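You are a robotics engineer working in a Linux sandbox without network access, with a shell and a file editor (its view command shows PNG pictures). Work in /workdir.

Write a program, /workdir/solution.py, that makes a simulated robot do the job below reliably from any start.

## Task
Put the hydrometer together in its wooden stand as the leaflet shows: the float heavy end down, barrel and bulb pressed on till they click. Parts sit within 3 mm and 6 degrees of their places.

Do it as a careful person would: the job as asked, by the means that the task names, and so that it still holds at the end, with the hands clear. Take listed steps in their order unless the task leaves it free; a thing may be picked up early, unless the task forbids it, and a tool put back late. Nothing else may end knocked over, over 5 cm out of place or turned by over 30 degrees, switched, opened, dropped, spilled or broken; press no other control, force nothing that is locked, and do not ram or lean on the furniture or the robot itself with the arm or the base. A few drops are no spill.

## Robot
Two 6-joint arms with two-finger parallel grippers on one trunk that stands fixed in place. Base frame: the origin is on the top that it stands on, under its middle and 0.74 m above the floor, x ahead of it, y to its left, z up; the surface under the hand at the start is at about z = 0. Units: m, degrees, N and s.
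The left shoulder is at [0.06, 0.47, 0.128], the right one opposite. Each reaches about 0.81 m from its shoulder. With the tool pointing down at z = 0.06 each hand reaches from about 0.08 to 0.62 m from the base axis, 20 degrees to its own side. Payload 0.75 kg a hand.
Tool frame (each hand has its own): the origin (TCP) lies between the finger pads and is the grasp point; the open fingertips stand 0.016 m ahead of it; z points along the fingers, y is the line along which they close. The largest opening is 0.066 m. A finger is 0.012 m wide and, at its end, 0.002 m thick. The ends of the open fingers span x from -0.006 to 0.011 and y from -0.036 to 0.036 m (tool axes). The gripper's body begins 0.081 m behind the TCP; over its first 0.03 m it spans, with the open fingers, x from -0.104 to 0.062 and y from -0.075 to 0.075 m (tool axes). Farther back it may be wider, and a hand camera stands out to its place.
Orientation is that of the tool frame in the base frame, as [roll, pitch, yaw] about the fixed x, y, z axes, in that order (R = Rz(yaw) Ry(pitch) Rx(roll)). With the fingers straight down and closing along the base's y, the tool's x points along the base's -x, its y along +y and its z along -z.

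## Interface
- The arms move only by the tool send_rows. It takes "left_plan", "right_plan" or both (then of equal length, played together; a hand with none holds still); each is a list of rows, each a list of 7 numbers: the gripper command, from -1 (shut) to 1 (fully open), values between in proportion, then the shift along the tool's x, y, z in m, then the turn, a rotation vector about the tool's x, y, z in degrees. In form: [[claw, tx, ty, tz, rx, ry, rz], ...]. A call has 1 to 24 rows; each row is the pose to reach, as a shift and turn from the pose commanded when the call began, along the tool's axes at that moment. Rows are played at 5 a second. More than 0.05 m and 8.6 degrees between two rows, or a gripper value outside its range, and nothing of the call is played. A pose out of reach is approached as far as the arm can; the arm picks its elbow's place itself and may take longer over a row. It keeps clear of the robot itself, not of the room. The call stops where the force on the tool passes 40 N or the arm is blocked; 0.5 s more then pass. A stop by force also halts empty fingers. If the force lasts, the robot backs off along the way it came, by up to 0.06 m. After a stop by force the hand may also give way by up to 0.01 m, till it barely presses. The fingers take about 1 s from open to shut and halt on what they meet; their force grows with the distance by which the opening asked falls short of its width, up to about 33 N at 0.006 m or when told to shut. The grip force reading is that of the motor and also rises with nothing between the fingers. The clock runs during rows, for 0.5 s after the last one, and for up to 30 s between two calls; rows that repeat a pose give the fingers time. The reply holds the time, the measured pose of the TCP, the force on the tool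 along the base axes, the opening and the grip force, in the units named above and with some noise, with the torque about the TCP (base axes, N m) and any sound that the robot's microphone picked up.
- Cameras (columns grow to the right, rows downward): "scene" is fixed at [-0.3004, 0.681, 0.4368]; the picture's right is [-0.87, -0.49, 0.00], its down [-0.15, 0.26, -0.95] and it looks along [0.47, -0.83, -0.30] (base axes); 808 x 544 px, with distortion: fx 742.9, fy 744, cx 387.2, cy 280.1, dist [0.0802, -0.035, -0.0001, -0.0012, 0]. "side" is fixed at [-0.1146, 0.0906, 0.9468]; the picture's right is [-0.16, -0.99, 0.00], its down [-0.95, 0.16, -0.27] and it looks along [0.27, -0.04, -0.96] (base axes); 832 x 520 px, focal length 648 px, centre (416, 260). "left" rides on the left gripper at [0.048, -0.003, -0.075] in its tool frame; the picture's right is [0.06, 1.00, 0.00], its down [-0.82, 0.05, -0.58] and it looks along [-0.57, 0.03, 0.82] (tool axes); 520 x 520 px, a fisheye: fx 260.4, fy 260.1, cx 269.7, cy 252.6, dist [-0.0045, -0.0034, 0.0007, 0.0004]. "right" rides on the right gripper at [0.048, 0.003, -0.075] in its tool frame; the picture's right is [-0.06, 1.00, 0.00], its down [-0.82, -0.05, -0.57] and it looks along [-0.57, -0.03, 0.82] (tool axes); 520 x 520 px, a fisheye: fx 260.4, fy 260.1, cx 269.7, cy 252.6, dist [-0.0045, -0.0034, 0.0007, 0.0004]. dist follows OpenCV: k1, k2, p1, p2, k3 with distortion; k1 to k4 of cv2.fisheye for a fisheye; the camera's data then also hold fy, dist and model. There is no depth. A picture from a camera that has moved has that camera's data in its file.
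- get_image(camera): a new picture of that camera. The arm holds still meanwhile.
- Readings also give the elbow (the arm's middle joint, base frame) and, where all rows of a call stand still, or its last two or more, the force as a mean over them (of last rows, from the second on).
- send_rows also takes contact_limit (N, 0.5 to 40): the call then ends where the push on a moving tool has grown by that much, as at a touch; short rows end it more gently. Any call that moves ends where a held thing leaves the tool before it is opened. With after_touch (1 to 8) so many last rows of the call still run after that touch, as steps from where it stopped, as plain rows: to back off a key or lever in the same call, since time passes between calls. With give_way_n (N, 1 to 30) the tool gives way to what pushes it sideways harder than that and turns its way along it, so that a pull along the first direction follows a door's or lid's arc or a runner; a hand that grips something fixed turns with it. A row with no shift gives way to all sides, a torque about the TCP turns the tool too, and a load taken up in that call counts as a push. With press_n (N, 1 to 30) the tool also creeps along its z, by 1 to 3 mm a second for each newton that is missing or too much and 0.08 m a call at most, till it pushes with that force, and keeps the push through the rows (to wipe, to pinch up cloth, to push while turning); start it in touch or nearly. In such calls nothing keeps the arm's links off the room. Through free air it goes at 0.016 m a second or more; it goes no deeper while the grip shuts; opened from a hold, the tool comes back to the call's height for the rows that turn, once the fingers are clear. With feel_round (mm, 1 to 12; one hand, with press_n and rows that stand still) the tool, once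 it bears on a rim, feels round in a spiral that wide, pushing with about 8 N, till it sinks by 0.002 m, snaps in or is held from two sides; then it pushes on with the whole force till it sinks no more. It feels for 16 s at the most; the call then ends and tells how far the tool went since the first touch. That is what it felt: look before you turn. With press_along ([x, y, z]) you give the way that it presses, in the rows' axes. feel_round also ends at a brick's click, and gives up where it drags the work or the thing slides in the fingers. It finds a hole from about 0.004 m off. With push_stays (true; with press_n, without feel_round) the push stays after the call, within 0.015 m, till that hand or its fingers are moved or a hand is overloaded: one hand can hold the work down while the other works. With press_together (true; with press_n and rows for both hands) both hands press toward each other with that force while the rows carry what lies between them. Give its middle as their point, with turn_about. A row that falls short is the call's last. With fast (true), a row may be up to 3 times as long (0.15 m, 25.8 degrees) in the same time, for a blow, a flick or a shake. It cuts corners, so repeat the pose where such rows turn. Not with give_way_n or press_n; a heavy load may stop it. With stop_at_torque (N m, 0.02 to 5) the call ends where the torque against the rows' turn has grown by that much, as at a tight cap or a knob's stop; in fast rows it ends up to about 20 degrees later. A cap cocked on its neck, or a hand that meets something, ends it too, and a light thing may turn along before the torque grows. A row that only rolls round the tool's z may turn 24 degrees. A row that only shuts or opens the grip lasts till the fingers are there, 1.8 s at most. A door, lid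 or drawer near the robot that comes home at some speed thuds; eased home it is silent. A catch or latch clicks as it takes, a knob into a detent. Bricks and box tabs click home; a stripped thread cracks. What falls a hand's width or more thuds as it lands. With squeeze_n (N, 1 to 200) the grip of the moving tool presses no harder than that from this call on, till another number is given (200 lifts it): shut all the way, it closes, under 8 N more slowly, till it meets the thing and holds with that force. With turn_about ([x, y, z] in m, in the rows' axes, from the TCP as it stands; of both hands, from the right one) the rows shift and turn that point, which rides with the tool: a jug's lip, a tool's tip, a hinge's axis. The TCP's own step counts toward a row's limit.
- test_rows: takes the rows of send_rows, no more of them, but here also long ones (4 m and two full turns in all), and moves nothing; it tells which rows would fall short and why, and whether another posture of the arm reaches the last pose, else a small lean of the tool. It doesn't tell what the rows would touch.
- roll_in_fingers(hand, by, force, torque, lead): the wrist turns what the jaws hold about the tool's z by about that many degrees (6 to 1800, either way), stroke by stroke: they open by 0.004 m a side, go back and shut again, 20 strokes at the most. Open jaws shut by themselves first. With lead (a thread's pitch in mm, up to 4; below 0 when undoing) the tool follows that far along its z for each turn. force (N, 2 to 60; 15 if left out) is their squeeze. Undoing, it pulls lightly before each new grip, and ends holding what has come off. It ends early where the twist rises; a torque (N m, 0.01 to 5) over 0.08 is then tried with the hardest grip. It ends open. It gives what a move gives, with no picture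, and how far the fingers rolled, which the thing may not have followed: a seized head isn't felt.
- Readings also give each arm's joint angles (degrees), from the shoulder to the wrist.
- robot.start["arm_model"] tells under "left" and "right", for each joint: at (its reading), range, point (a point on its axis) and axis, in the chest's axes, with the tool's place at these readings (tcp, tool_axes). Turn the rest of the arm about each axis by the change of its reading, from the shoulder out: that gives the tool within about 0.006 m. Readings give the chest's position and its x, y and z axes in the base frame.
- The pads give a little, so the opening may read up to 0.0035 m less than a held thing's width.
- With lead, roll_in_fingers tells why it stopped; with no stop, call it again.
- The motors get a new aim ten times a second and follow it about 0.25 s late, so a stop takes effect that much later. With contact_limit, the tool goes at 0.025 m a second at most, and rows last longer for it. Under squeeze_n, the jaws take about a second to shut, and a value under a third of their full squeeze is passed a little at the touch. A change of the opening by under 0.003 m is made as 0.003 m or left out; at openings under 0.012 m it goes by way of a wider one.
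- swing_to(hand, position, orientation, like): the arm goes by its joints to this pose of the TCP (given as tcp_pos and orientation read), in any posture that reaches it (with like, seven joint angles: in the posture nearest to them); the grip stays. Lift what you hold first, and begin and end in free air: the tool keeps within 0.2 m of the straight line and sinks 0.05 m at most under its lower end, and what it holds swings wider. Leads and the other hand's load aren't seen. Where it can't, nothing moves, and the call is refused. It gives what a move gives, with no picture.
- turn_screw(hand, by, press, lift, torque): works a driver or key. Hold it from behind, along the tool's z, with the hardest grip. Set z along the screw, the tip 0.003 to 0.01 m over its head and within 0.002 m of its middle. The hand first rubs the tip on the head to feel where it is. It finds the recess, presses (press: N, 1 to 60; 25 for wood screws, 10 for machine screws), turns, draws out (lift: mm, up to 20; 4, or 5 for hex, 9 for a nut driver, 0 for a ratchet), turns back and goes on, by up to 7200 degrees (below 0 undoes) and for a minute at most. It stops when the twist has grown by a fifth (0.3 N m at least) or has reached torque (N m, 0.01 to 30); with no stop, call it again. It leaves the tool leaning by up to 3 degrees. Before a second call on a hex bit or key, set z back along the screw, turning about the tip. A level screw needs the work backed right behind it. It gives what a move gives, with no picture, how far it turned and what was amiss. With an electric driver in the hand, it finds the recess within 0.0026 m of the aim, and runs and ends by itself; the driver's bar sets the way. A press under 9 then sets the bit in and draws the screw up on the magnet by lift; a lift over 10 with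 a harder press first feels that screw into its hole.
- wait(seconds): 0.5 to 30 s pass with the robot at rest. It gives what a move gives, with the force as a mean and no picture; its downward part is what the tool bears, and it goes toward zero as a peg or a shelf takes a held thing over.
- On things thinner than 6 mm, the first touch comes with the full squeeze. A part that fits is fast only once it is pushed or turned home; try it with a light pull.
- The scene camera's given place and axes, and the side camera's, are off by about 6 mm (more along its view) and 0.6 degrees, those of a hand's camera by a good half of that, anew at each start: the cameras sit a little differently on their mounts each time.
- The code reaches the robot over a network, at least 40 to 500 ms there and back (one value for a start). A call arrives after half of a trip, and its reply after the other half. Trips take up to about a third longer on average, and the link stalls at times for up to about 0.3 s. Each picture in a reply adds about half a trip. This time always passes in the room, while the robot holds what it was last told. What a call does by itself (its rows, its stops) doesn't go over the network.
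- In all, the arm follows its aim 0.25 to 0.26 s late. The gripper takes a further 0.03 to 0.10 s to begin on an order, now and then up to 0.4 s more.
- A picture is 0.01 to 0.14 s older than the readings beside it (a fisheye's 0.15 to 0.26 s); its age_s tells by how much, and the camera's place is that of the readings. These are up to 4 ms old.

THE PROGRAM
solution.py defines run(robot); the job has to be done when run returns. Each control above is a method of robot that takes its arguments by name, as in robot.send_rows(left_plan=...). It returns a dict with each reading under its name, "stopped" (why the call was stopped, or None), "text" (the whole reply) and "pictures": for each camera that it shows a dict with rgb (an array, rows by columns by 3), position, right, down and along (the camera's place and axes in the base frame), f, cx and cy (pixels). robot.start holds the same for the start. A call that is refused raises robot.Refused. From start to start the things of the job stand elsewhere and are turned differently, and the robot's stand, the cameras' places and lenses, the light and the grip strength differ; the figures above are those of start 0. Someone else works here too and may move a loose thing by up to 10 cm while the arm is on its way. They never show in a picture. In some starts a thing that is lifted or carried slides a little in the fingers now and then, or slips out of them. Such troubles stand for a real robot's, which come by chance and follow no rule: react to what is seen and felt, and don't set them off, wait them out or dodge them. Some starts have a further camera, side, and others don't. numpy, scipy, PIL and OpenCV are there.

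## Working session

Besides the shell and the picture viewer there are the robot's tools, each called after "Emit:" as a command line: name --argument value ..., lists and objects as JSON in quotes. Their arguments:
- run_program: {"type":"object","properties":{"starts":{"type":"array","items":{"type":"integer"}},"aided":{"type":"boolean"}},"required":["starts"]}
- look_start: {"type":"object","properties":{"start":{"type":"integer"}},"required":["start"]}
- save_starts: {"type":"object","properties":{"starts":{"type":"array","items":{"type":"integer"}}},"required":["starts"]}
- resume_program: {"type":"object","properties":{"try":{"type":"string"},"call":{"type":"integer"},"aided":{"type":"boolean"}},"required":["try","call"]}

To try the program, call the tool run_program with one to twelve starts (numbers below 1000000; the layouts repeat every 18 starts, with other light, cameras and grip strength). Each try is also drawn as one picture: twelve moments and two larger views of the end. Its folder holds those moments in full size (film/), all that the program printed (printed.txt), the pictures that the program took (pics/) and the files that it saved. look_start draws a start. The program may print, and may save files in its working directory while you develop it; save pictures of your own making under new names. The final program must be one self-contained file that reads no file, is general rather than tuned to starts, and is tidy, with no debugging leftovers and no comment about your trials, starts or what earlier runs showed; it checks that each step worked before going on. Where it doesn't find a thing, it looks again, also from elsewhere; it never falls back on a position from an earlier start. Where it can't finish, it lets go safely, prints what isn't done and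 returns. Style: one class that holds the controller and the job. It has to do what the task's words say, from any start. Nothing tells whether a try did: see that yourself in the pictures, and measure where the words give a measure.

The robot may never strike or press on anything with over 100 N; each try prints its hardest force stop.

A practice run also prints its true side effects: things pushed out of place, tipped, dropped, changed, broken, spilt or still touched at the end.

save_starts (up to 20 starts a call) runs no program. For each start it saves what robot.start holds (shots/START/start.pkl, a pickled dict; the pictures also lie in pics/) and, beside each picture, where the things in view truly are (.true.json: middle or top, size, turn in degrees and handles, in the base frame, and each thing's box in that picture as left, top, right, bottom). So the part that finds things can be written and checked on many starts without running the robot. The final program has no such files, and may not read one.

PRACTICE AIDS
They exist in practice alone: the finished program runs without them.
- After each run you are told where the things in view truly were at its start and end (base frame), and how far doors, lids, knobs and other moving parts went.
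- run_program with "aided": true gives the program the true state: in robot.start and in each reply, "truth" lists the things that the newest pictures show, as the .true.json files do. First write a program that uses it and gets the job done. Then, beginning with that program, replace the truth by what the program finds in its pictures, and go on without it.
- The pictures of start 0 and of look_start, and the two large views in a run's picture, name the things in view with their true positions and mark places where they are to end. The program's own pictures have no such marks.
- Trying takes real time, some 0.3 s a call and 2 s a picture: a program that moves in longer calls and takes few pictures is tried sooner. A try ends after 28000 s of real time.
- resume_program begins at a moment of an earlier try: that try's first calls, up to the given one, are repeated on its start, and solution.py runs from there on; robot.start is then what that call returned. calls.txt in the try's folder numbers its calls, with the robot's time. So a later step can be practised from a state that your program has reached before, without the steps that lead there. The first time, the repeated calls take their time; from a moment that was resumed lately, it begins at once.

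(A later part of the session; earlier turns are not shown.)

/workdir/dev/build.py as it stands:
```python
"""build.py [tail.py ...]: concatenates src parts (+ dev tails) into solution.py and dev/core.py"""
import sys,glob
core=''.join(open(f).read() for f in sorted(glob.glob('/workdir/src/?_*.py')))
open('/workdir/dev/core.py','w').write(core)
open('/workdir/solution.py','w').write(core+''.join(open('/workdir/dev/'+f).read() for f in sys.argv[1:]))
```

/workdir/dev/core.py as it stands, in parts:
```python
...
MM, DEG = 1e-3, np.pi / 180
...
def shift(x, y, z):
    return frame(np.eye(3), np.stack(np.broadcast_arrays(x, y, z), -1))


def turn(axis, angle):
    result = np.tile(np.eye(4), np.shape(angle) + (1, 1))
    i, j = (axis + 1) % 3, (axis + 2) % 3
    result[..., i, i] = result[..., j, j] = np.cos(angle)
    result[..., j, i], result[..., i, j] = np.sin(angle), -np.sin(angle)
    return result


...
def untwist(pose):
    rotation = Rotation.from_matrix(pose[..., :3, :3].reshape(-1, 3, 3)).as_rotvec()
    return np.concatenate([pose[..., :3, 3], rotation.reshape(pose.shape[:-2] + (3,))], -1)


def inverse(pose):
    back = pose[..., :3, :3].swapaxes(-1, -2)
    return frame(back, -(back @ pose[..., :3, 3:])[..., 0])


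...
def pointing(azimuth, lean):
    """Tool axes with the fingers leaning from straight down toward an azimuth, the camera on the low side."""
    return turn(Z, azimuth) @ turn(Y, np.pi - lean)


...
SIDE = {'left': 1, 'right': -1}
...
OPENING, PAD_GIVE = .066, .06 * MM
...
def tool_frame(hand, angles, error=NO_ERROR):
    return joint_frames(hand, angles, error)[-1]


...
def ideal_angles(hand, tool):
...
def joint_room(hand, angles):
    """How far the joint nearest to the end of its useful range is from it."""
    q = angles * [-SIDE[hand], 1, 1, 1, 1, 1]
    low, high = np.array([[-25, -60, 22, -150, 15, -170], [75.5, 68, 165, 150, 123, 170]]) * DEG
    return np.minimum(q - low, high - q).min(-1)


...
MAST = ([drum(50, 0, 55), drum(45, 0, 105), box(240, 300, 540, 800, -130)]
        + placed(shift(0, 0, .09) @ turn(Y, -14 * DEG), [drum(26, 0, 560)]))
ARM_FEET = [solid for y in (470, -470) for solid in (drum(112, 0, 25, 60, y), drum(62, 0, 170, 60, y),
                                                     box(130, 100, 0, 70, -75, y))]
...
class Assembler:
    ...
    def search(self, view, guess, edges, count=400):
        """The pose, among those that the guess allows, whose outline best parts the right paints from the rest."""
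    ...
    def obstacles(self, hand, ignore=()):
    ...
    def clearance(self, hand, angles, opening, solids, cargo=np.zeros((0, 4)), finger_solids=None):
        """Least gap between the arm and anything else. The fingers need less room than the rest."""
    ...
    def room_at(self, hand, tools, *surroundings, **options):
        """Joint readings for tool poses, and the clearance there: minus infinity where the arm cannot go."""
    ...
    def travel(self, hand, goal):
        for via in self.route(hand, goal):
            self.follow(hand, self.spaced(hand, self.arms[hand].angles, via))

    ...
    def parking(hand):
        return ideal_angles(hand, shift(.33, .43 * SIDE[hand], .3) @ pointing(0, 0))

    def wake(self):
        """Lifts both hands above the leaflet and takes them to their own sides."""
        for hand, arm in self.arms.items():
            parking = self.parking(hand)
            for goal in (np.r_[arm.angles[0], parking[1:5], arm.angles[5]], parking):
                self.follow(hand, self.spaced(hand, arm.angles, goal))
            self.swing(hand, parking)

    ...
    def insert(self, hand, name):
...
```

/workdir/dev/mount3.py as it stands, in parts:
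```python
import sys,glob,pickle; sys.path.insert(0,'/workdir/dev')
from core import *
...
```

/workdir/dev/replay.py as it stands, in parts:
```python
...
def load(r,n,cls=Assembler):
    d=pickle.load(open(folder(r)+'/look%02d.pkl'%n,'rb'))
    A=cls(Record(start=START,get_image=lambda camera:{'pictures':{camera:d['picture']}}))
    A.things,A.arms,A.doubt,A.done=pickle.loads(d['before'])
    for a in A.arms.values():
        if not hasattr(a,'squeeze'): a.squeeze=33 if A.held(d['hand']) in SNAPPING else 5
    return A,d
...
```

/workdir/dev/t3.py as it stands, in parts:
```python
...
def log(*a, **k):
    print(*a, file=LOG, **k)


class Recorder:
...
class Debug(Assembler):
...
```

```bash
cd /workdir
cat runs/023_start127/log.txt | cut -c1-220 | head -70; echo; cat runs/023_start134/log.txt | cut -c1-220; echo; cut -c1-260 runs/023_start136/log.txt | head -50
```

```text
> survey  c6 t11
  L1 c8 l sta+ lr+ sr+ noz+0.48/0 col+0.62/0 bul-
  L2 c10 l sta+ lr+ sr+ noz+0.94/0 col+0.92/2 bul-0.56/0
  L3 c12 l sta+ lr+ sr+ noz+0.95/0 col+0.93/0 bul-
  L4 c15 r sta+ lr+ sr+ noz+0.96/0 col+0.95/1 bul-0.43/1
  L5 c17 r sta+ lr+ sr+ noz+0.98/0 col+0.96/0 bul+0.98/15
  L6 c19 r sta+ lr+ sr+ noz+0.90/0 col+0.97/0 bul+0.95/1
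  > find barrel c19 t44
    L7 c23 l sta+ lr+ sr+ noz+0.98/0 bar+0.32/4
  > find float c23 t56
    L8 c28 r sta+ lr+ noz+0.88/0 col+0.92/0 flo+0.19/0 bul+0.95/1
> pick nozzle c28 t71
  grip nozzle () left c0.2 lean 25 az -151 open 52 at [258.4 -70.8   0.7]
  L9 c33 l sta+ lr+ noz+0.92/1 flo+0.86/0 bul+0.92/0
  L10 c35 l sta+ lr+ noz+0.88/0 flo+0.95/0 bul+0.85/0
  L11 c38 l sta+ lr+ noz+0.84/1 flo+0.98/0 bul+0.74/0
  L12 c43 l sta+ noz+0.95/7 flo+0.96/0 bul+0.84/0 err [9.1 1.3 1.7] tilt 1.1/1.0
> insert left nozzle c43 t102
  L13 c45 l sta+ noz+0.83/2 col+0.82/0 flo+0.87/0 err [7.6 1.1 1.9] tilt 1.0/1.0
  > enter left nozzle c45 t105
    L14 c47 l sta+ noz+0.84/1 flo+0.89/0 err [7.9 0.9 1.2] tilt 0.6/0.0
    L15 c53 l sta+ noz+0.77/1 flo+0.85/0 bul+0.91/0 err [8.1 0.8 1.8] tilt 0.1/1.0
    . foot nozzle [ 0.2 -0.8  2.4] F 1.3
    . foot nozzle [-0.9 -1.9  1.3] F 1.9
    . foot nozzle [-1.3 -1.5  0.2] F 1.3
    . foot nozzle [ 0.  -0.2 -2.6] F 1.3
    . foot nozzle [-0.2 -0.3 -3.5] F 3.0
    . foot nozzle [ 0.7 -0.1 -5. ] F 2.5
  > confirm left nozzle c67 t137
    L16 c68 l sta+ lr+ noz+0.96/1 col+0.92/0 flo+0.89/0 bul+0.96/0
> pick barrel c68 t137
  grip barrel () left c0.8 lean 20 az 166 open 43 at [190.5 289.9   7.9]
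  L17 c71 l sta+ sr+ bar+0.82/1
  L18 c73 l sr+ bar+0.88/0
  L19 c76 l sr+ bar+0.92/0
  L20 c80 l sr+ bar+0.95/1 err [-2.7 -0.5  1.6] tilt 0.9/1.0 htilt 1.2/0.0
> insert left barrel c80 t157
  L21 c82 l sta+ lr+ sr+ noz+0.96/0 bar+0.92/0 col+0.93/0 flo+0.81/0 bul+0.97/1 err [ 0.1 -0.7  1.1] tilt 1.5/2.0 htilt 1.1/0.0
  > enter left barrel c82 t162
    L22 c84 l sta+ lr+ sr+ noz+0.96/0 bar+0.92/0 col+0.94/0 flo+0.85/0 bul+0.97/0 err [-0.  -0.4  1.5] tilt 1.7/2.0 htilt 1.0/0.0
    L23 c88 l sta+ lr+ sr+ noz+0.96/0 bar+0.92/0 col+0.95/0 flo+0.84/0 bul+0.97/0 err [-0.6 -1.2  0.7] tilt 1.5/2.0 htilt 1.0/0.0
    . foot barrel [-1.4 -0.3  1.5] F 4.1
    . foot barrel [ 0.4 -0.3 -0. ] F 3.9
    . foot barrel [-0.3  0.  -1.2] F 4.1
    . foot barrel [-0.1 -0.2 -2.2] F 5.2
  > press left barrel c93 t175
    . tool [187.2  20.3 203.8] foot [ 0.  -0.6  8.2] F [ 4.9 -9.9  8.6] w 21.4
    . tool [187.1  20.2 203. ] foot [-0.4 -0.9  7.4] F [ 1.7 -3.3  6.4] w 21.4
    . tool [187.2  20.4 202.9] foot [-0.2 -0.8  7.3] F [-1.3  4.8  2.8] w 21.4
    . tool [187.3  20.3 202.5] foot [-0.2 -1.   6.9] F [-1.2  1.9  6. ] w 21.4
    . tool [187.5  20.2 201.9] foot [-0.2 -1.2  6.2] F [ 2.1 -3.5 11.9] w 21.4
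    . tool [187.5  20.2 201.2] foot [-0.1 -1.1  5.5] F [ 0.4 -2.9 15. ] w 21.4
  !! call 100 t 186.8 None [('heard', 'snap')]
    . tool [187.8  19.5 196.4] foot [-0.2 -0.8  0.8] F [-0.4 -0.2 12.4] w 21.4
    . tool [187.6  19.4 196.6] foot [-0.6 -0.8  1. ] F [ 0.6 -0.4 -1.2] w 21.4
  TROUBLE the left arm cannot reach that far c102
> recover  c102 t190
  TROUBLE the left arm cannot reach that far c103
> recover  c103 t191
  TROUBLE the left arm cannot reach that far c104
> recover  c104 t192
  TROUBLE the left arm cannot reach that far c105
> recover  c105 t194
  TROUBLE the left arm cannot reach that far c106
> recover  c106 t195
  TROUBLE the left arm cannot reach that far c107
> recover  c107 t196
  TROUBLE the left arm cannot reach that far c108
> recover  c108 t197
  TROUBLE the left arm cannot reach that far c109

> survey  c6 t11
  L1 c8 l sta+ lr+ sr+ noz+0.71/1 col+0.99/0 bul+0.46/2
  L2 c10 l sta+ lr+ sr+ noz+0.94/2 col+0.95/2
  L3 c12 l sta+ lr+ noz+0.93/0 col+0.98/0 bul+0.98/0
  L4 c15 r sta+ lr+ sr+ noz+0.92/0 col+0.86/0 bul+0.92/0
  L5 c17 r sta+ lr+ sr+ noz+0.98/1 col+0.90/0 bul+0.98/0
  L6 c19 r sta+ lr+ sr+ noz+0.92/0 col+0.92/0
  > find barrel c19 t43
    L7 c22 r sta+ sr+ bar- bul+0.96/0
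    L8 c24 r sr+ bar-
    L9 c26 r sta+ lr+ sr+ bar- bul+0.94/0
    L10 c28 r sta+ lr+ sr+ bar- bul+0.89/0
    TROUBLE no camera can be brought there c28
END calls 31 time 68.8 looks 10 cpu 9 []

> survey  c6 t11
  L1 c8 l sta+ lr+ sr+ noz+0.86/1 col- bul-
  L2 c10 l sta+ lr+ sr+ col+0.90/6 bul-
  L3 c12 l sta+ lr+ sr+ noz+0.97/0 col+0.97/0 bul-0.57/4
  L4 c15 r sta+ lr+ sr+ noz+0.66/0 col+0.91/1 bul-
  L5 c17 r sta+ lr+ sr+ noz-0.24/1 col+0.72/0 bul+0.47/5
  L6 c19 r sta+ lr+ sr+ col+0.81/0 bul+0.99/1
  > find barrel c19 t40
    L7 c23 l sta+ lr+ sr+ noz+0.98/0 bar+0.22/5 bul+0.94/0
  > find float c23 t52
    L8 c28 r sta+ lr+ sr+ noz+0.55/0 bar+0.77/1 col+0.87/0 flo+0.50/3 bul+0.91/0
> pick nozzle c28 t67
  grip nozzle () left c1.3 lean 50 az -178 open 52 at [ 59.3 313.6   0.1]
  L9 c34 l sr+ noz+0.92/1 bar+0.75/5
  L10 c36 l sr+ noz+0.90/1
  !! call 38 t 89.3 None [('left hand out of reach, approached as far as the arm can', "row 2 (row 2: the arm would meet the robot's body; short by 0.005 m and 0.0 degrees)")]
  TROUBLE the left arm was held up c38
> recover  c38 t89
> pick nozzle c40 t94
  grip nozzle () left c1.1 lean 45 az -175 open 52 at [ 58.4 313.2   0.6]
  L11 c43 l sr+ noz+0.92/0 bar+0.73/0
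  L12 c45 l sr+ noz+0.89/0 bar+0.76/1
  !! call 46 t 100.0 None [('left hand out of reach, approached as far as the arm can', "row 3 (row 3: the arm would meet the robot's body; short by 0.003 m and 0.0 degrees)")]
  TROUBLE the left arm was held up c46
> recover  c46 t100
> pick nozzle c48 t104
  grip nozzle () left c1.2 lean 45 az -176 open 52 at [ 58.  313.    0.7]
  L13 c51 l sr+ noz+0.93/0 bar+0.77/0
  L14 c53 l sr+ noz+0.89/0 bar+0.78/1
  !! call 54 t 110.6 None [('left hand out of reach, approached as far as the arm can', "row 4 (row 4: the arm would meet the robot's body; short by 0.005 m and 0.0 degrees)")]
  TROUBLE the left arm was held up c54
> recover  c54 t111
> pick nozzle c56 t114
  grip nozzle () left c1.2 lean 45 az -175 open 52 at [ 57.9 312.9   0.7]
  L15 c59 l sr+ noz+0.93/0 bar+0.79/0
  L16 c61 l sr+ noz+0.92/0 bar+0.80/0
  !! call 62 t 121.4 None [('left hand out of reach, approached as far as the arm can', "row 4 (row 4: the arm would meet the robot's body; short by 0.004 m and 0.0 degrees)")]
  TROUBLE the left arm was held up c62
> recover  c62 t121
> pick nozzle c64 t125
  grip nozzle () left c1.2 lean 45 az -175 open 52 at [ 57.7 312.8   0.7]
  L17 c67 l sr+ noz+0.93/0 bar+0.78/0
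  L18 c69 l sr+ noz+0.89/0 bar+0.81/0
  !! call 70 t 132.2 None [('left hand out of reach, approached as far as the arm can', "row 4 (row 4: the arm would meet the robot's body; short by 0.005 m and 0.0 degrees)")]
  TROUBLE the left arm was held up c70
> recover  c70 t132
> pick nozzle c72 t136
  grip nozzle () left c1.2 lean 45 az -174 open 52 at [ 57.6 312.7   0.7]
  L19 c75 l sr+ noz+0.93/0 bar+0.83/0
  L20 c77 l sr+ noz+0.92/0 bar+0.81/0
```

```bash
cd /workdir; grep -n -B6 -A6 "TROUBLE" runs/023_start138/log.txt | cut -c1-200 | head -70;  grep -n -B8 -A12 "TROUBLE" runs/023_start129/log.txt | cut -c1-200 | head -60
```

```text
60-    . tool [176.4  18.6 196.5] foot [-1.1  2.  -0.4] F [ 0.2 -3.5 17.2] w 21.3
61-    . tool [176.4  18.5 196.6] foot [-1.1  2.  -0.3] F [1.2 0.2 0.7] w 21.3
62-  > confirm left barrel c119 t214
63-    L26 c120 l sta+ lr+ noz+0.99/0 bar+0.87/1 col+0.90/0 flo+0.85/0 bul+0.97/0
64-> pick collar c120 t214
65-  grip collar () left c3.4 lean 20 az 152 open 62 at [187.6 -39.    9. ]
66:  TROUBLE there is no free way for the left arm c121
67-> recover  c121 t217
68-> pick collar c123 t222
69-  grip collar () left c3.4 lean 20 az 152 open 62 at [187.6 -39.    9. ]
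70:  TROUBLE there is no free way for the left arm c124
71-> recover  c124 t224
72-> pick collar c124 t224
73-  grip collar () left c3.4 lean 20 az 152 open 62 at [187.6 -39.    9. ]
74-  L27 c129 l sta+ lr+ noz+0.98/0 col+0.81/1 flo+0.90/0
75-  L28 c131 l sta+ lr+ noz+0.99/0 col+0.70/1 flo+0.78/0
76-  L29 c136 l sta+ lr+ noz+0.92/0 col+0.68/1
77-  L30 c140 l sta+ lr+ noz+0.99/0 col+0.58/1 flo+0.94/0 err [1.4 1.  3.4] tilt 21.9/21.0 htilt 1.0/1.0
78-> insert left collar c140 t251
79:  TROUBLE there is no free way for the left arm c140
80-> recover  c140 t251
81-> insert left collar c142 t255
82:  TROUBLE there is no free way for the left arm c142
83-> recover  c142 t255
84-> insert left collar c144 t259
85-  L31 c148 l sta+ lr+ noz+1.00/0 bar+0.89/0 col+0.63/2 flo+0.84/0 bul+0.97/0 err [0.7 0.2 2.4] tilt 0.6/0.0 htilt 1.0/1.0
86-  > enter left collar c148 t266
87-    L32 c150 l sta+ lr+ noz+1.00/0 bar+0.90/0 col+0.65/1 flo+0.81/0 bul+0.97/0 err [0.5 0.  2.5] tilt 1.0/0.0 htilt 0.9/1.0
88-    L33 c154 l sta+ lr+ noz+1.00/0 bar+0.93/0 col+0.66/0 flo+0.94/0 bul+0.98/0 err [0.2 0.8 2. ] tilt 1.0/0.0 htilt 0.9/1.0
73-    . foot collar [ 0.5  0.  -2.5] F 1.8
74-    . foot collar [ 0.3 -0.4 -4.4] F 3.0
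75-    . foot collar [ 0.3 -0.4 -5.6] F 2.4
76-  > confirm left collar c140 t269
77-    L33 c141 l sta+ sr+ bar-0.35/0 col-0.35/1 bul+0.79/0
78-    L34 c146 r sta+ lr+ sr+ bar-0.41/0 col-0.31/4 flo+0.97/0 bul+0.55/0
79-    L35 c151 l sta+ sr+ bar+0.84/0 col-0.11/1 flo+0.83/0 bul+0.89/0
80-    L36 c153 l sta+ lr+ sr+ bar+0.86/0 col-0.25/7 flo+0.86/0 bul+0.90/0
81:    TROUBLE the collar is not seen in its place c153
82-> recover  c153 t302
83-> pick collar c155 t307
84-  grip collar () right c0.8 lean 30 az 161 open 62 at [110.2 -18.1 175.5]
85-  L37 c161 r sta+ lr+ noz+0.97/0 bar+0.88/0 col+0.77/1 flo+0.84/0 bul+0.84/0
86-  L38 c163 r sta+ lr+ noz+0.98/0 bar+0.86/0 col+0.62/0 flo+0.86/0 bul+0.83/0
87-  L39 c166 r sta+ lr+ noz+0.97/0 bar+0.88/0 col+0.63/0 flo+0.85/0 bul+0.83/0
88-  L40 c170 r sta+ lr+ noz+0.97/0 bar+0.90/1 col+0.67/0 flo+0.83/0 bul+0.90/0 err [-0.9 -0.1  1.5] tilt 1.8/2.0 htilt 0.1/0.0
89-> insert right collar c170 t337
90-  L41 c172 r sta+ lr+ noz+0.96/0 bar+0.89/1 col+0.65/0 flo+0.82/0 bul+0.93/0 err [-0.9  0.6  1.1] tilt 0.2/0.0 htilt 0.1/0.0
91-  > enter right collar c172 t339
92-    L42 c174 r sta+ lr+ noz+0.98/0 bar+0.87/0 col+0.67/0 flo+0.79/0 bul+0.91/0 err [-0.7  0.3  1.5] tilt 0.1/0.0 htilt 0.1/0.0
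93-    L43 c180 r sta+ lr+ noz+0.96/0 bar+0.90/0 col+0.66/0 flo+0.81/0 bul+0.90/0 err [-1.2  0.1  1.4] tilt 0.3/0.0 htilt 0.1/0.0
```

```bash
cd /workdir; ls runs/023_start136 | head -30; ls runs/023_start136/film; sed -n 30,42p runs/023_start136/calls.txt | cut -c1-300; cat dev/replay.py | head -50
```

```text
calls.txt
film
film.png
log.txt
look01.jpg
look01.pkl
look02.jpg
look02.pkl
look03.jpg
look03.pkl
look04.jpg
look04.pkl
look05.jpg
look05.pkl
look06.jpg
look06.pkl
look07.jpg
look07.pkl
look08.jpg
look08.pkl
look09.jpg
look09.pkl
look10.jpg
look10.pkl
look11.jpg
look11.pkl
look12.jpg
look12.pkl
look13.jpg
look13.pkl
00_0s.png
01_14s.png
02_35s.png
03_50s.png
04_66s.png
05_88s.png
06_100s.png
07_121s.png
08_136s.png
09_152s.png
10_181s.png
11_197s.png
30 75.1 s send_rows
31 76.4 s send_rows
32 81.9 s send_rows
33 83.8 s send_rows
34 84.0 s get_image
35 86.0 s send_rows
36 86.2 s get_image
37 88.2 s send_rows
38 89.3 s send_rows
39 91.0 s send_rows
40 93.5 s send_rows
41 94.9 s send_rows
42 96.0 s send_rows
"""helpers to replay a saved look"""
import sys,glob,pickle,os
from core import *
import vis
np.set_printoptions(precision=1, suppress=True, linewidth=200)
def folder(r): 
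    a=r.split(':'); return glob.glob('/workdir/runs/%03d_start%s'%(int(a[0]),a[1] if len(a)>1 else '*'))[0]
def count(r): return len(glob.glob(folder(r)+'/look*.pkl'))
START=vis.load(0)
def load(r,n,cls=Assembler):
    d=pickle.load(open(folder(r)+'/look%02d.pkl'%n,'rb'))
    A=cls(Record(start=START,get_image=lambda camera:{'pictures':{camera:d['picture']}}))
    A.things,A.arms,A.doubt,A.done=pickle.loads(d['before'])
    for a in A.arms.values():
        if not hasattr(a,'squeeze'): a.squeeze=33 if A.held(d['hand']) in SNAPPING else 5
    return A,d
def overlay(A,v):
    im = cv2.resize((255 * (v.picture['rgb'][:, :, ::-1] / 255.) ** .7).astype(np.uint8), None, fx=2, fy=2, interpolation=cv2.INTER_CUBIC)
    for n in A.things:
        if n == 'leaflet': continue
        e = A.visible_edges(v, n, A.expected(v.hand, n).pose, A.others(v, n))
        for u in e.pixels[e.shown]: cv2.circle(im, tuple(int(a * 16) for a in (u + .5) * 2 - .5), 14, (255, 0, 255) if getattr(v,'seen',{n:1})[n] else (0, 0, 255), -1, shift=4)
    return im
```

View /workdir/runs/023_start136/film.png

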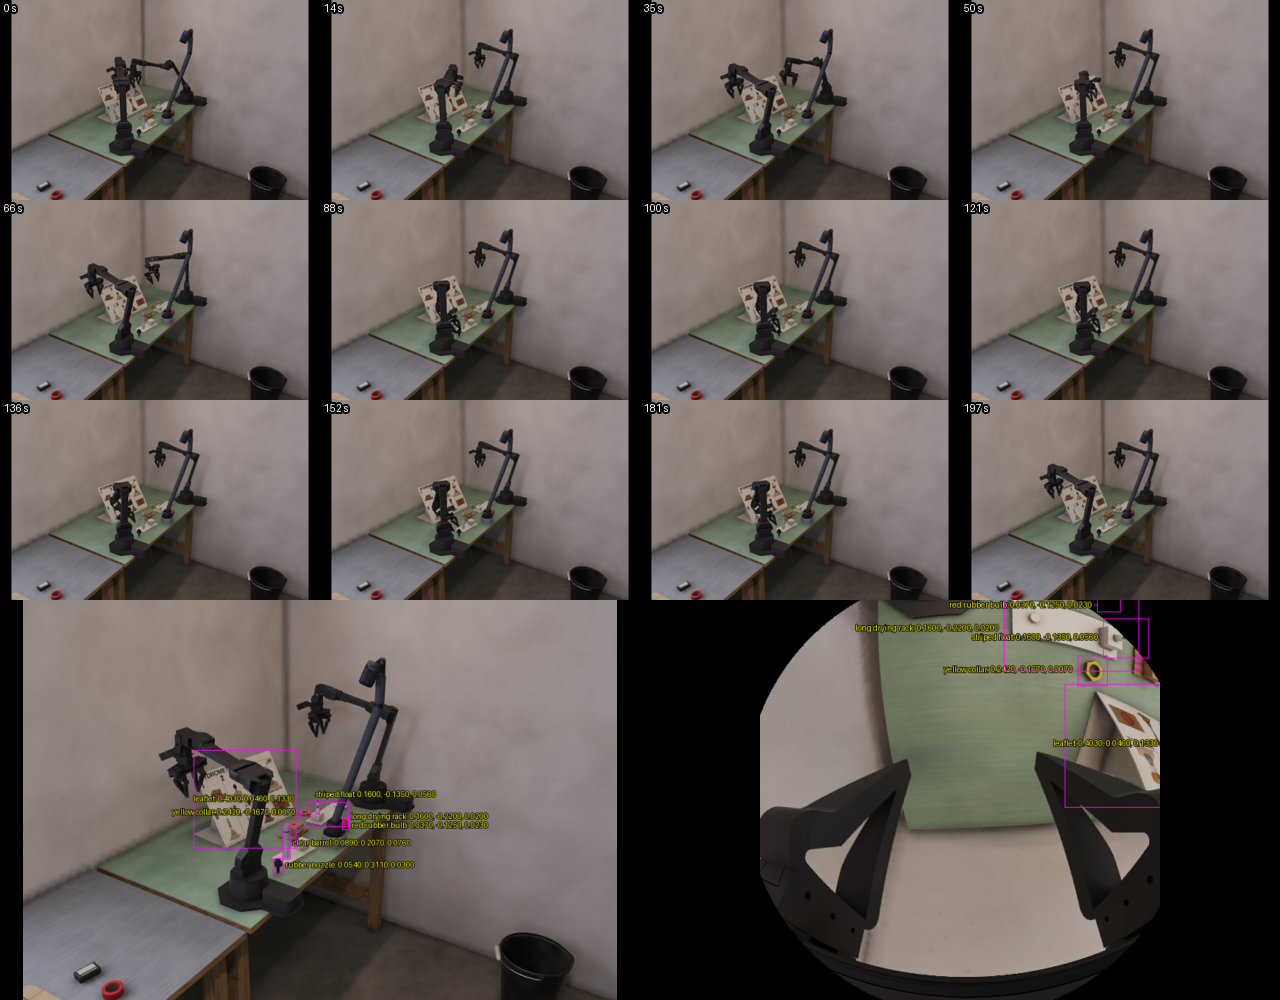

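```bash
cd /workdir; cat > dev/t7.py <<'EOF'


def run(robot):
    A = Debug(Recorder(robot)); A.wake(); rng = np.random.default_rng(1); out = []
    for hand, side in SIDE.items():
        arm = A.arms[hand]; n = 0
        A.travel(hand, ideal_angles(hand, shift(.2, .28 * side, .2) @ pointing(np.pi, 20 * DEG)))
        while n < 260:
            if n % 4 < 3: p = (rng.uniform(-.05, .25), side * rng.uniform(.24, .42), rng.uniform(.005, .15))
            else: p = (rng.uniform(-.08, .15), side * rng.uniform(-.05, .15), rng.uniform(.005, .2))
            T = shift(*p) @ pointing(rng.uniform(0, 2 * np.pi), rng.uniform(0, 90) * DEG) @ turn(Z, rng.normal() * .2)
            q, gap = A.room_at(hand, T[None], OPENING, A.obstacles(hand))
            if not -.005 < gap[0] < .06: continue
            own = A.clearance(hand, q[0], OPENING, ARM_FEET + MAST)
            if own > .05: continue
            up = ideal_angles(hand, shift(0, 0, .0) @ T @ shift(0, 0, -.06))
            if joint_room(hand, up) < 0: continue
            path = np.r_[np.linspace(arm.aim, up, 9)[1:], [q[0]]]
            moves = untwist(inverse(tool_frame(hand, arm.aim)) @ tool_frame(hand, path))
            rows = np.c_[np.ones(len(path)), moves[:, :3], moves[:, 3:] / DEG].tolist()
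            try: r = robot.test_rows(**{hand + '_plan': rows})
            except robot.Refused as e: log('refused', e); continue
            n += 1; out.append((hand, T, q[0], own, r['text']))
            if n < 15: log(hand, own / MM, {k: v for k, v in r.items() if k != 'pictures'})
        A.travel(hand, A.parking(hand))
    pickle.dump(out, open('reach.pkl', 'wb'))
EOF
python dev/build.py t3.py t7.py
```

```text
(no output)
```

Emit:
run_program --starts '[136]' --aided true

```text
start 136: the program ran to its end; ended at 153 s after 534 calls; force stops 0; side effects: none; picture: runs/027_start136/film.png
truly, at the start (base frame, m): rubber nozzle middle [0.054, 0.311, 0.03], turned 105.0 degrees; yellow collar middle [0.242, -0.167, 0.007], turned -96.0 degrees; striped float middle [0.16, -0.135, 0.056], turned -90.0 degrees; clear barrel middle [0.089, 0.207, 0.076], turned -98.0 degrees; red rubber bulb middle [0.037, -0.125, 0.023], turned -17.0 degrees; leaflet middle [0.403, 0.046, 0.133], turned -96.0 degrees; long drying rack middle [0.16, -0.22, 0.02], turned -90.0 degrees; drying rack middle [0.083, 0.163, 0.025], turned -98.0 degrees
truly, at the end (base frame, m): rubber nozzle middle [0.054, 0.311, 0.03], turned 105.0 degrees; yellow collar middle [0.242, -0.167, 0.007], turned -96.0 degrees; striped float middle [0.16, -0.135, 0.056], turned -90.0 degrees; clear barrel middle [0.089, 0.207, 0.076], turned -98.0 degrees; red rubber bulb middle [0.037, -0.125, 0.023], turned -17.0 degrees; long drying rack middle [0.16, -0.22, 0.02], turned -90.0 degrees; leaflet middle [0.403, 0.046, 0.133], turned -96.0 degrees
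```

```bash
cd /workdir; cut -c1-700 runs/027_start136/log.txt | head -20
```

```text
left 36.63651293516158 {'stopped': None, 'text': 'every row is in reach', 'every row is in reach': '', 'truth': [{'name': 'rubber nozzle', 'centre': [0.054, 0.311, 0.03], 'size': [0.032, 0.032, 0.059], 'yaw': 105.0, 'tilt': 0, 'foot_top_z': [0.0, 0.059]}, {'name': 'yellow collar', 'centre': [0.242, -0.167, 0.007], 'size': [0.042, 0.042, 0.014], 'yaw': -96.0, 'tilt': 0, 'foot_top_z': [0.0, 0.014]}, {'name': 'striped float', 'centre': [0.16, -0.135, 0.056], 'size': [0.014, 0.014, 0.095], 'yaw': -90.0, 'tilt': 0, 'foot_top_z': [0.008, 0.103]}, {'name': 'clear barrel', 'centre': [0.089, 0.207, 0.076], 'size': [0.027, 0.027, 0.135], 'yaw': -98.0, 'tilt': 0, 'foot_top_z': [0.008, 0.143]}, {'name':
left 7.468465924263 {'stopped': None, 'text': 'every row is in reach', 'every row is in reach': '', 'truth': [{'name': 'rubber nozzle', 'centre': [0.054, 0.311, 0.03], 'size': [0.032, 0.032, 0.059], 'yaw': 105.0, 'tilt': 0, 'foot_top_z': [0.0, 0.059]}, {'name': 'yellow collar', 'centre': [0.242, -0.167, 0.007], 'size': [0.042, 0.042, 0.014], 'yaw': -96.0, 'tilt': 0, 'foot_top_z': [0.0, 0.014]}, {'name': 'striped float', 'centre': [0.16, -0.135, 0.056], 'size': [0.014, 0.014, 0.095], 'yaw': -90.0, 'tilt': 0, 'foot_top_z': [0.008, 0.103]}, {'name': 'clear barrel', 'centre': [0.089, 0.207, 0.076], 'size': [0.027, 0.027, 0.135], 'yaw': -98.0, 'tilt': 0, 'foot_top_z': [0.008, 0.143]}, {'name': 'r
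left 43.95808210968971 {'stopped': None, 'text': 'every row is in reach', 'every row is in reach': '', 'truth': [{'name': 'rubber nozzle', 'centre': [0.054, 0.311, 0.03], 'size': [0.032, 0.032, 0.059], 'yaw': 105.0, 'tilt': 0, 'foot_top_z': [0.0, 0.059]}, {'name': 'yellow collar', 'centre': [0.242, -0.167, 0.007], 'size': [0.042, 0.042, 0.014], 'yaw': -96.0, 'tilt': 0, 'foot_top_z': [0.0, 0.014]}, {'name': 'striped float', 'centre': [0.16, -0.135, 0.056], 'size': [0.014, 0.014, 0.095], 'yaw': -90.0, 'tilt': 0, 'foot_top_z': [0.008, 0.103]}, {'name': 'clear barrel', 'centre': [0.089, 0.207, 0.076], 'size': [0.027, 0.027, 0.135], 'yaw': -98.0, 'tilt': 0, 'foot_top_z': [0.008, 0.143]}, {'name':
left 26.242441743612286 {'stopped': None, 'text': 'every row is in reach', 'every row is in reach': '', 'truth': [{'name': 'rubber nozzle', 'centre': [0.054, 0.311, 0.03], 'size': [0.032, 0.032, 0.059], 'yaw': 105.0, 'tilt': 0, 'foot_top_z': [0.0, 0.059]}, {'name': 'yellow collar', 'centre': [0.242, -0.167, 0.007], 'size': [0.042, 0.042, 0.014], 'yaw': -96.0, 'tilt': 0, 'foot_top_z': [0.0, 0.014]}, {'name': 'striped float', 'centre': [0.16, -0.135, 0.056], 'size': [0.014, 0.014, 0.095], 'yaw': -90.0, 'tilt': 0, 'foot_top_z': [0.008, 0.103]}, {'name': 'clear barrel', 'centre': [0.089, 0.207, 0.076], 'size': [0.027, 0.027, 0.135], 'yaw': -98.0, 'tilt': 0, 'foot_top_z': [0.008, 0.143]}, {'name'
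left 3.8321667946875095 {'stopped': None, 'text': "left hand would fall short: row 9 (row 9: the arm would meet the robot's body; short by 0.04 m and 0.0 degrees; no clear posture reaches the last pose from here; it does with the tool turned by [26.0, 13.0, -9.0] degrees about the base axes)", 'left hand would fall short': "row 9 (row 9: the arm would meet the robot's body; short by 0.04 m and 0.0 degrees; no clear posture reaches the last pose from here; it does with the tool turned by [26.0, 13.0, -9.0] degrees about the base axes)", 'truth': [{'name': 'rubber nozzle', 'centre': [0.054, 0.311, 0.03], 'size': [0.032, 0.032, 0.059], 'yaw': 105.0, 'tilt': 0, 'foot_top_z': [0.0, 0.059]}, {'nam
left 31.133617520332333 {'stopped': None, 'text': 'every row is in reach', 'every row is in reach': '', 'truth': [{'name': 'rubber nozzle', 'centre': [0.054, 0.311, 0.03], 'size': [0.032, 0.032, 0.059], 'yaw': 105.0, 'tilt': 0, 'foot_top_z': [0.0, 0.059]}, {'name': 'yellow collar', 'centre': [0.242, -0.167, 0.007], 'size': [0.042, 0.042, 0.014], 'yaw': -96.0, 'tilt': 0, 'foot_top_z': [0.0, 0.014]}, {'name': 'striped float', 'centre': [0.16, -0.135, 0.056], 'size': [0.014, 0.014, 0.095], 'yaw': -90.0, 'tilt': 0, 'foot_top_z': [0.008, 0.103]}, {'name': 'clear barrel', 'centre': [0.089, 0.207, 0.076], 'size': [0.027, 0.027, 0.135], 'yaw': -98.0, 'tilt': 0, 'foot_top_z': [0.008, 0.143]}, {'name'
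left -2.529464513063434 {'stopped': None, 'text': 'every row is in reach', 'every row is in reach': '', 'truth': [{'name': 'rubber nozzle', 'centre': [0.054, 0.311, 0.03], 'size': [0.032, 0.032, 0.059], 'yaw': 105.0, 'tilt': 0, 'foot_top_z': [0.0, 0.059]}, {'name': 'yellow collar', 'centre': [0.242, -0.167, 0.007], 'size': [0.042, 0.042, 0.014], 'yaw': -96.0, 'tilt': 0, 'foot_top_z': [0.0, 0.014]}, {'name': 'striped float', 'centre': [0.16, -0.135, 0.056], 'size': [0.014, 0.014, 0.095], 'yaw': -90.0, 'tilt': 0, 'foot_top_z': [0.008, 0.103]}, {'name': 'clear barrel', 'centre': [0.089, 0.207, 0.076], 'size': [0.027, 0.027, 0.135], 'yaw': -98.0, 'tilt': 0, 'foot_top_z': [0.008, 0.143]}, {'name'
left 36.91746225953102 {'stopped': None, 'text': 'every row is in reach', 'every row is in reach': '', 'truth': [{'name': 'rubber nozzle', 'centre': [0.054, 0.311, 0.03], 'size': [0.032, 0.032, 0.059], 'yaw': 105.0, 'tilt': 0, 'foot_top_z': [0.0, 0.059]}, {'name': 'yellow collar', 'centre': [0.242, -0.167, 0.007], 'size': [0.042, 0.042, 0.014], 'yaw': -96.0, 'tilt': 0, 'foot_top_z': [0.0, 0.014]}, {'name': 'striped float', 'centre': [0.16, -0.135, 0.056], 'size': [0.014, 0.014, 0.095], 'yaw': -90.0, 'tilt': 0, 'foot_top_z': [0.008, 0.103]}, {'name': 'clear barrel', 'centre': [0.089, 0.207, 0.076], 'size': [0.027, 0.027, 0.135], 'yaw': -98.0, 'tilt': 0, 'foot_top_z': [0.008, 0.143]}, {'name':
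left 41.36033004522323 {'stopped': None, 'text': 'every row is in reach', 'every row is in reach': '', 'truth': [{'name': 'rubber nozzle', 'centre': [0.054, 0.311, 0.03], 'size': [0.032, 0.032, 0.059], 'yaw': 105.0, 'tilt': 0, 'foot_top_z': [0.0, 0.059]}, {'name': 'yellow collar', 'centre': [0.242, -0.167, 0.007], 'size': [0.042, 0.042, 0.014], 'yaw': -96.0, 'tilt': 0, 'foot_top_z': [0.0, 0.014]}, {'name': 'striped float', 'centre': [0.16, -0.135, 0.056], 'size': [0.014, 0.014, 0.095], 'yaw': -90.0, 'tilt': 0, 'foot_top_z': [0.008, 0.103]}, {'name': 'clear barrel', 'centre': [0.089, 0.207, 0.076], 'size': [0.027, 0.027, 0.135], 'yaw': -98.0, 'tilt': 0, 'foot_top_z': [0.008, 0.143]}, {'name':
left 46.39552640914916 {'stopped': None, 'text': 'every row is in reach', 'every row is in reach': '', 'truth': [{'name': 'rubber nozzle', 'centre': [0.054, 0.311, 0.03], 'size': [0.032, 0.032, 0.059], 'yaw': 105.0, 'tilt': 0, 'foot_top_z': [0.0, 0.059]}, {'name': 'yellow collar', 'centre': [0.242, -0.167, 0.007], 'size': [0.042, 0.042, 0.014], 'yaw': -96.0, 'tilt': 0, 'foot_top_z': [0.0, 0.014]}, {'name': 'striped float', 'centre': [0.16, -0.135, 0.056], 'size': [0.014, 0.014, 0.095], 'yaw': -90.0, 'tilt': 0, 'foot_top_z': [0.008, 0.103]}, {'name': 'clear barrel', 'centre': [0.089, 0.207, 0.076], 'size': [0.027, 0.027, 0.135], 'yaw': -98.0, 'tilt': 0, 'foot_top_z': [0.008, 0.143]}, {'name':
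left 5.56277322024107 {'stopped': None, 'text': "left hand would fall short: row 9 (row 9: the arm would meet the robot's body; short by 0.015 m and 0.0 degrees; no clear posture reaches the last pose from here; it does with the tool turned by [12.0, 5.0, -27.0] degrees about the base axes)", 'left hand would fall short': "row 9 (row 9: the arm would meet the robot's body; short by 0.015 m and 0.0 degrees; no clear posture reaches the last pose from here; it does with the tool turned by [12.0, 5.0, -27.0] degrees about the base axes)", 'truth': [{'name': 'rubber nozzle', 'centre': [0.054, 0.311, 0.03], 'size': [0.032, 0.032, 0.059], 'yaw': 105.0, 'tilt': 0, 'foot_top_z': [0.0, 0.059]}, {'nam
left 0.14781510829925534 {'stopped': None, 'text': 'every row is in reach', 'every row is in reach': '', 'truth': [{'name': 'rubber nozzle', 'centre': [0.054, 0.311, 0.03], 'size': [0.032, 0.032, 0.059], 'yaw': 105.0, 'tilt': 0, 'foot_top_z': [0.0, 0.059]}, {'name': 'yellow collar', 'centre': [0.242, -0.167, 0.007], 'size': [0.042, 0.042, 0.014], 'yaw': -96.0, 'tilt': 0, 'foot_top_z': [0.0, 0.014]}, {'name': 'striped float', 'centre': [0.16, -0.135, 0.056], 'size': [0.014, 0.014, 0.095], 'yaw': -90.0, 'tilt': 0, 'foot_top_z': [0.008, 0.103]}, {'name': 'clear barrel', 'centre': [0.089, 0.207, 0.076], 'size': [0.027, 0.027, 0.135], 'yaw': -98.0, 'tilt': 0, 'foot_top_z': [0.008, 0.143]}, {'name
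left 8.915910743176937 {'stopped': None, 'text': "left hand would fall short: row 9 (row 9: the arm would meet the robot's body; short by 0.049 m and 0.0 degrees; no clear posture reaches the last pose from here)", 'left hand would fall short': "row 9 (row 9: the arm would meet the robot's body; short by 0.049 m and 0.0 degrees; no clear posture reaches the last pose from here)", 'truth': [{'name': 'rubber nozzle', 'centre': [0.054, 0.311, 0.03], 'size': [0.032, 0.032, 0.059], 'yaw': 105.0, 'tilt': 0, 'foot_top_z': [0.0, 0.059]}, {'name': 'yellow collar', 'centre': [0.242, -0.167, 0.007], 'size': [0.042, 0.042, 0.014], 'yaw': -96.0, 'tilt': 0, 'foot_top_z': [0.0, 0.014]}, {'name': 'striped f
left 40.60491105914116 {'stopped': None, 'text': 'every row is in reach', 'every row is in reach': '', 'truth': [{'name': 'rubber nozzle', 'centre': [0.054, 0.311, 0.03], 'size': [0.032, 0.032, 0.059], 'yaw': 105.0, 'tilt': 0, 'foot_top_z': [0.0, 0.059]}, {'name': 'yellow collar', 'centre': [0.242, -0.167, 0.007], 'size': [0.042, 0.042, 0.014], 'yaw': -96.0, 'tilt': 0, 'foot_top_z': [0.0, 0.014]}, {'name': 'striped float', 'centre': [0.16, -0.135, 0.056], 'size': [0.014, 0.014, 0.095], 'yaw': -90.0, 'tilt': 0, 'foot_top_z': [0.008, 0.103]}, {'name': 'clear barrel', 'centre': [0.089, 0.207, 0.076], 'size': [0.027, 0.027, 0.135], 'yaw': -98.0, 'tilt': 0, 'foot_top_z': [0.008, 0.143]}, {'name':
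right 7.022242307662964 {'stopped': None, 'text': 'every row is in reach', 'every row is in reach': '', 'truth': [{'name': 'rubber nozzle', 'centre': [0.054, 0.311, 0.03], 'size': [0.032, 0.032, 0.059], 'yaw': 105.0, 'tilt': 0, 'foot_top_z': [0.0, 0.059]}, {'name': 'yellow collar', 'centre': [0.242, -0.167, 0.007], 'size': [0.042, 0.042, 0.014], 'yaw': -96.0, 'tilt': 0, 'foot_top_z': [0.0, 0.014]}, {'name': 'striped float', 'centre': [0.16, -0.135, 0.056], 'size': [0.014, 0.014, 0.095], 'yaw': -90.0, 'tilt': 0, 'foot_top_z': [0.008, 0.103]}, {'name': 'clear barrel', 'centre': [0.089, 0.207, 0.076], 'size': [0.027, 0.027, 0.135], 'yaw': -98.0, 'tilt': 0, 'foot_top_z': [0.008, 0.143]}, {'name'
right 26.197463482618332 {'stopped': None, 'text': 'every row is in reach', 'every row is in reach': '', 'truth': [{'name': 'rubber nozzle', 'centre': [0.054, 0.311, 0.03], 'size': [0.032, 0.032, 0.059], 'yaw': 105.0, 'tilt': 0, 'foot_top_z': [0.0, 0.059]}, {'name': 'yellow collar', 'centre': [0.242, -0.167, 0.007], 'size': [0.042, 0.042, 0.014], 'yaw': -96.0, 'tilt': 0, 'foot_top_z': [0.0, 0.014]}, {'name': 'striped float', 'centre': [0.16, -0.135, 0.056], 'size': [0.014, 0.014, 0.095], 'yaw': -90.0, 'tilt': 0, 'foot_top_z': [0.008, 0.103]}, {'name': 'clear barrel', 'centre': [0.089, 0.207, 0.076], 'size': [0.027, 0.027, 0.135], 'yaw': -98.0, 'tilt': 0, 'foot_top_z': [0.008, 0.143]}, {'name
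right -0.9597948193550143 {'stopped': None, 'text': 'right hand would fall short: row 6, 7, 8, 9 (row 6: joint 6 at its end (1 is at the shoulder); short by 0.005 m and 123.0 degrees; another posture of the arm reaches the last pose)', 'right hand would fall short': 'row 6, 7, 8, 9 (row 6: joint 6 at its end (1 is at the shoulder); short by 0.005 m and 123.0 degrees; another posture of the arm reaches the last pose)', 'truth': [{'name': 'rubber nozzle', 'centre': [0.054, 0.311, 0.03], 'size': [0.032, 0.032, 0.059], 'yaw': 105.0, 'tilt': 0, 'foot_top_z': [0.0, 0.059]}, {'name': 'yellow collar', 'centre': [0.242, -0.167, 0.007], 'size': [0.042, 0.042, 0.014], 'yaw': -96.0, 'tilt': 0, 'foot_top
right 38.595604956150055 {'stopped': None, 'text': 'every row is in reach', 'every row is in reach': '', 'truth': [{'name': 'rubber nozzle', 'centre': [0.054, 0.311, 0.03], 'size': [0.032, 0.032, 0.059], 'yaw': 105.0, 'tilt': 0, 'foot_top_z': [0.0, 0.059]}, {'name': 'yellow collar', 'centre': [0.242, -0.167, 0.007], 'size': [0.042, 0.042, 0.014], 'yaw': -96.0, 'tilt': 0, 'foot_top_z': [0.0, 0.014]}, {'name': 'striped float', 'centre': [0.16, -0.135, 0.056], 'size': [0.014, 0.014, 0.095], 'yaw': -90.0, 'tilt': 0, 'foot_top_z': [0.008, 0.103]}, {'name': 'clear barrel', 'centre': [0.089, 0.207, 0.076], 'size': [0.027, 0.027, 0.135], 'yaw': -98.0, 'tilt': 0, 'foot_top_z': [0.008, 0.143]}, {'name
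right 9.625759184360504 {'stopped': None, 'text': 'right hand would fall short: row 7, 8, 9 (row 7: joint 6 at its end (1 is at the shoulder); short by 0.007 m and 127.0 degrees; no clear posture reaches the last pose from here; it does with the tool turned by [-11.0, 7.0, -7.0] degrees about the base axes)', 'right hand would fall short': 'row 7, 8, 9 (row 7: joint 6 at its end (1 is at the shoulder); short by 0.007 m and 127.0 degrees; no clear posture reaches the last pose from here; it does with the tool turned by [-11.0, 7.0, -7.0] degrees about the base axes)', 'truth': [{'name': 'rubber nozzle', 'centre': [0.054, 0.311, 0.03], 'size': [0.032, 0.032, 0.059], 'yaw': 105.0, 'tilt': 0, 'f
right 39.28153520822525 {'stopped': None, 'text': 'every row is in reach', 'every row is in reach': '', 'truth': [{'name': 'rubber nozzle', 'centre': [0.054, 0.311, 0.03], 'size': [0.032, 0.032, 0.059], 'yaw': 105.0, 'tilt': 0, 'foot_top_z': [0.0, 0.059]}, {'name': 'yellow collar', 'centre': [0.242, -0.167, 0.007], 'size': [0.042, 0.042, 0.014], 'yaw': -96.0, 'tilt': 0, 'foot_top_z': [0.0, 0.014]}, {'name': 'striped float', 'centre': [0.16, -0.135, 0.056], 'size': [0.014, 0.014, 0.095], 'yaw': -90.0, 'tilt': 0, 'foot_top_z': [0.008, 0.103]}, {'name': 'clear barrel', 'centre': [0.089, 0.207, 0.076], 'size': [0.027, 0.027, 0.135], 'yaw': -98.0, 'tilt': 0, 'foot_top_z': [0.008, 0.143]}, {'name'
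```

```bash
cd /workdir; cat > dev/reach1.py <<'EOF'
import sys,glob,pickle,re; sys.path.insert(0,'/workdir/dev')
from core import *
import matplotlib; matplotlib.use('Agg'); import matplotlib.pyplot as plt
np.set_printoptions(precision=0,suppress=True,linewidth=200)
D=pickle.load(open('/workdir/runs/027_start136/reach.pkl','rb'))
ok=[];bad=[]
for h,T,q,own,t in D:
    if 'every row' in t: ok.append((h,T,q,own))
    elif "row 9 (row 9: the arm would meet" in t:
        s=float(re.search(r'short by ([\d.]+) m',t).group(1)); bad.append((h,T,q,own,s))
print(len(ok),len(bad),len(D))
import collections; print(collections.Counter(re.sub(r'[-\d.]+','',t.split('(')[1].split(';')[0]) if '(' in t else t for *_,t in D))
for h,T,q,own,s in sorted(bad,key=lambda b:-b[3])[:40]:
    print(h[0],T[:3,3]/MM,T[:3,2]*100,'own %.0f short %.0f'%(own/MM,s/MM),q/DEG)
pickle.dump((ok,bad),open('/workdir/dev/reach.pkl','wb'))
EOF
python dev/reach1.py 2>&1 | tail -50
```

```text
Traceback (most recent call last):
  File "/workdir/dev/reach1.py", line 3, in <module>
    import matplotlib; matplotlib.use('Agg'); import matplotlib.pyplot as plt
    ^^^^^^^^^^^^^^^^^
ModuleNotFoundError: No module named 'matplotlib'
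```

```bash
cd /workdir; sed -i '/matplotlib/d' dev/reach1.py; python dev/reach1.py 2>&1 | tail -50
```

```text
373 55 520
Counter({'every row is in reach': 373, 'row : joint  at its end ': 80, "row : the arm would meet the robot's body": 67})
l [147. 356.  86.] [-55.  14. -82.] own 45 short 10 [-36. -10. 138. -12.  85. 155.]
l [146. 383.  96.] [-57.  11. -82.] own 29 short 7 [-29. -15. 140. -10.  89. 158.]
r [ -27. -331.   83.] [-87. -41. -27.] own 27 short 18 [  69.   11.  145.   41.   92. -167.]
r [ 124. -351.  103.] [-74.   8. -67.] own 27 short 5 [  26.  -10.  141.   23.   92. -161.]
r [ 172. -357.   68.] [-71.  70.  -5.] own 24 short 28 [  -6.   27.  140.   39.   97. -156.]
l [  4. 263.  84.] [-89. -38. -27.] own 23 short 36 [-48.   4. 157. -67.  81. 168.]
r [  48. -347.  101.] [-57. -48. -67.] own 22 short 4 [  65.   -8.  140.   19.   93. -149.]
r [ 144. -383.   72.] [-85.  14. -51.] own 21 short 46 [  13.    6.  139.   19.   92. -167.]
l [208. 345.  36.] [-14. -65. -74.] own 19 short 46 [  2. -10. 156. -50.  58. 143.]
l [111. 340.  67.] [-86. -26. -43.] own 18 short 60 [-19.   7. 145. -32.  88. 160.]
r [ 197. -392.   57.] [-38.  31. -87.] own 18 short 10 [   5.  -13.  145.   21.   71. -148.]
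l [ 47. 269.  43.] [-53. -48. -70.] own 17 short 41 [-49. -16. 163. -62.  54. 127.]
l [ -1. 310.  77.] [-95.   7. -30.] own 16 short 11 [-53.   9. 149. -46.  87. 139.]
l [ 83. 335.  74.] [-83.  -7. -55.] own 16 short 25 [-33.  -1. 146. -30.  86. 136.]
r [  45. -341.   61.] [-64. -35. -69.] own 16 short 35 [  61.   -4.  145.   23.   82. -164.]
l [217. 365.  51.] [ 10. -41. -91.] own 15 short 10 [ -9. -29. 158. -33.  46.  95.]
r [ 146. -369.   67.] [-73.  54. -43.] own 15 short 56 [  -2.    7.  146.   31.   88. -145.]
r [  72. -351.   69.] [-69. -27. -67.] own 14 short 45 [  49.   -5.  144.   20.   85. -153.]
l [122. 363.  84.] [-44.   1. -90.] own 14 short 25 [-36. -24. 147. -15.  80. 158.]
r [   3. -329.   51.] [-80. -56. -24.] own 13 short 13 [  68.   23.  138.   32.   93. -160.]
r [ 176. -347.   20.] [-28.  14. -95.] own 12 short 29 [  29.  -12.  150.   19.   54. -145.]
r [  43. -292.   34.] [-59.  17. -79.] own 12 short 11 [  55.  -12.  155.   43.   59. -139.]
r [ 136. -326.   35.] [-23.   5. -97.] own 11 short 19 [  48.  -19.  151.   14.   56. -117.]
l [ 32. 363.  48.] [-61.  67. -42.] own 9 short 49 [-69.  14. 141. -19.  89. 168.]
r [  40. -313.   44.] [-46.  -7. -89.] own 9 short 25 [  67.  -16.  151.   26.   63. -139.]
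l [167. 412.  48.] [-62.  22. -75.] own 8 short 14 [-24.   0. 140.  -3.  81. 167.]
l [173. 341.  78.] [-39. -74. -54.] own 7 short 10 [  6.  -7. 153. -45.  80. 144.]
l [153. 419.  56.] [-72. -27. -64.] own 6 short 56 [  1.   0. 144. -15.  84. 160.]
l [172. 410.  39.] [-92.  10. -38.] own 6 short 15 [-15.  22. 130.  -8.  94. 163.]
l [194. 386.  27.] [-52. -51. -68.] own 5 short 13 [  4.   5. 144. -30.  72. 165.]
l [199. 403.  49.] [   0.   -0. -100.] own 5 short 45 [-26. -29. 154.  -0.  55.  59.]
l [192. 390.  31.] [-21. -22. -95.] own 4 short 40 [-12. -18. 152. -18.  56. 152.]
l [ 20. 334.  78.] [-56.  21. -80.] own 4 short 32 [-68. -18. 148. -27.  78. 130.]
r [ 128. -394.   86.] [-49.   8. -87.] own 3 short 24 [  20.  -25.  149.   14.   83. -164.]
r [ 112. -357.   41.] [-60. -21. -77.] own 2 short 56 [  42.   -3.  144.   15.   76. -150.]
l [220. 391.  51.] [ 10. -48. -87.] own 2 short 29 [  7. -28. 159. -38.  53. 109.]
l [122. 393.  55.] [-80.  23. -55.] own 1 short 61 [-29.   7. 141. -11.  88. 154.]
r [ 163. -365.   80.] [-26.  16. -95.] own 1 short 24 [  25.  -28.  148.   16.   71. -124.]
l [ 64. 280.  23.] [-65. -25. -72.] own 1 short 39 [-46.  -2. 153. -48.  60. 159.]
r [ 107. -392.   55.] [-22. -56. -80.] own 1 short 49 [  65.  -10.  147.   -3.   80. -154.]
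```

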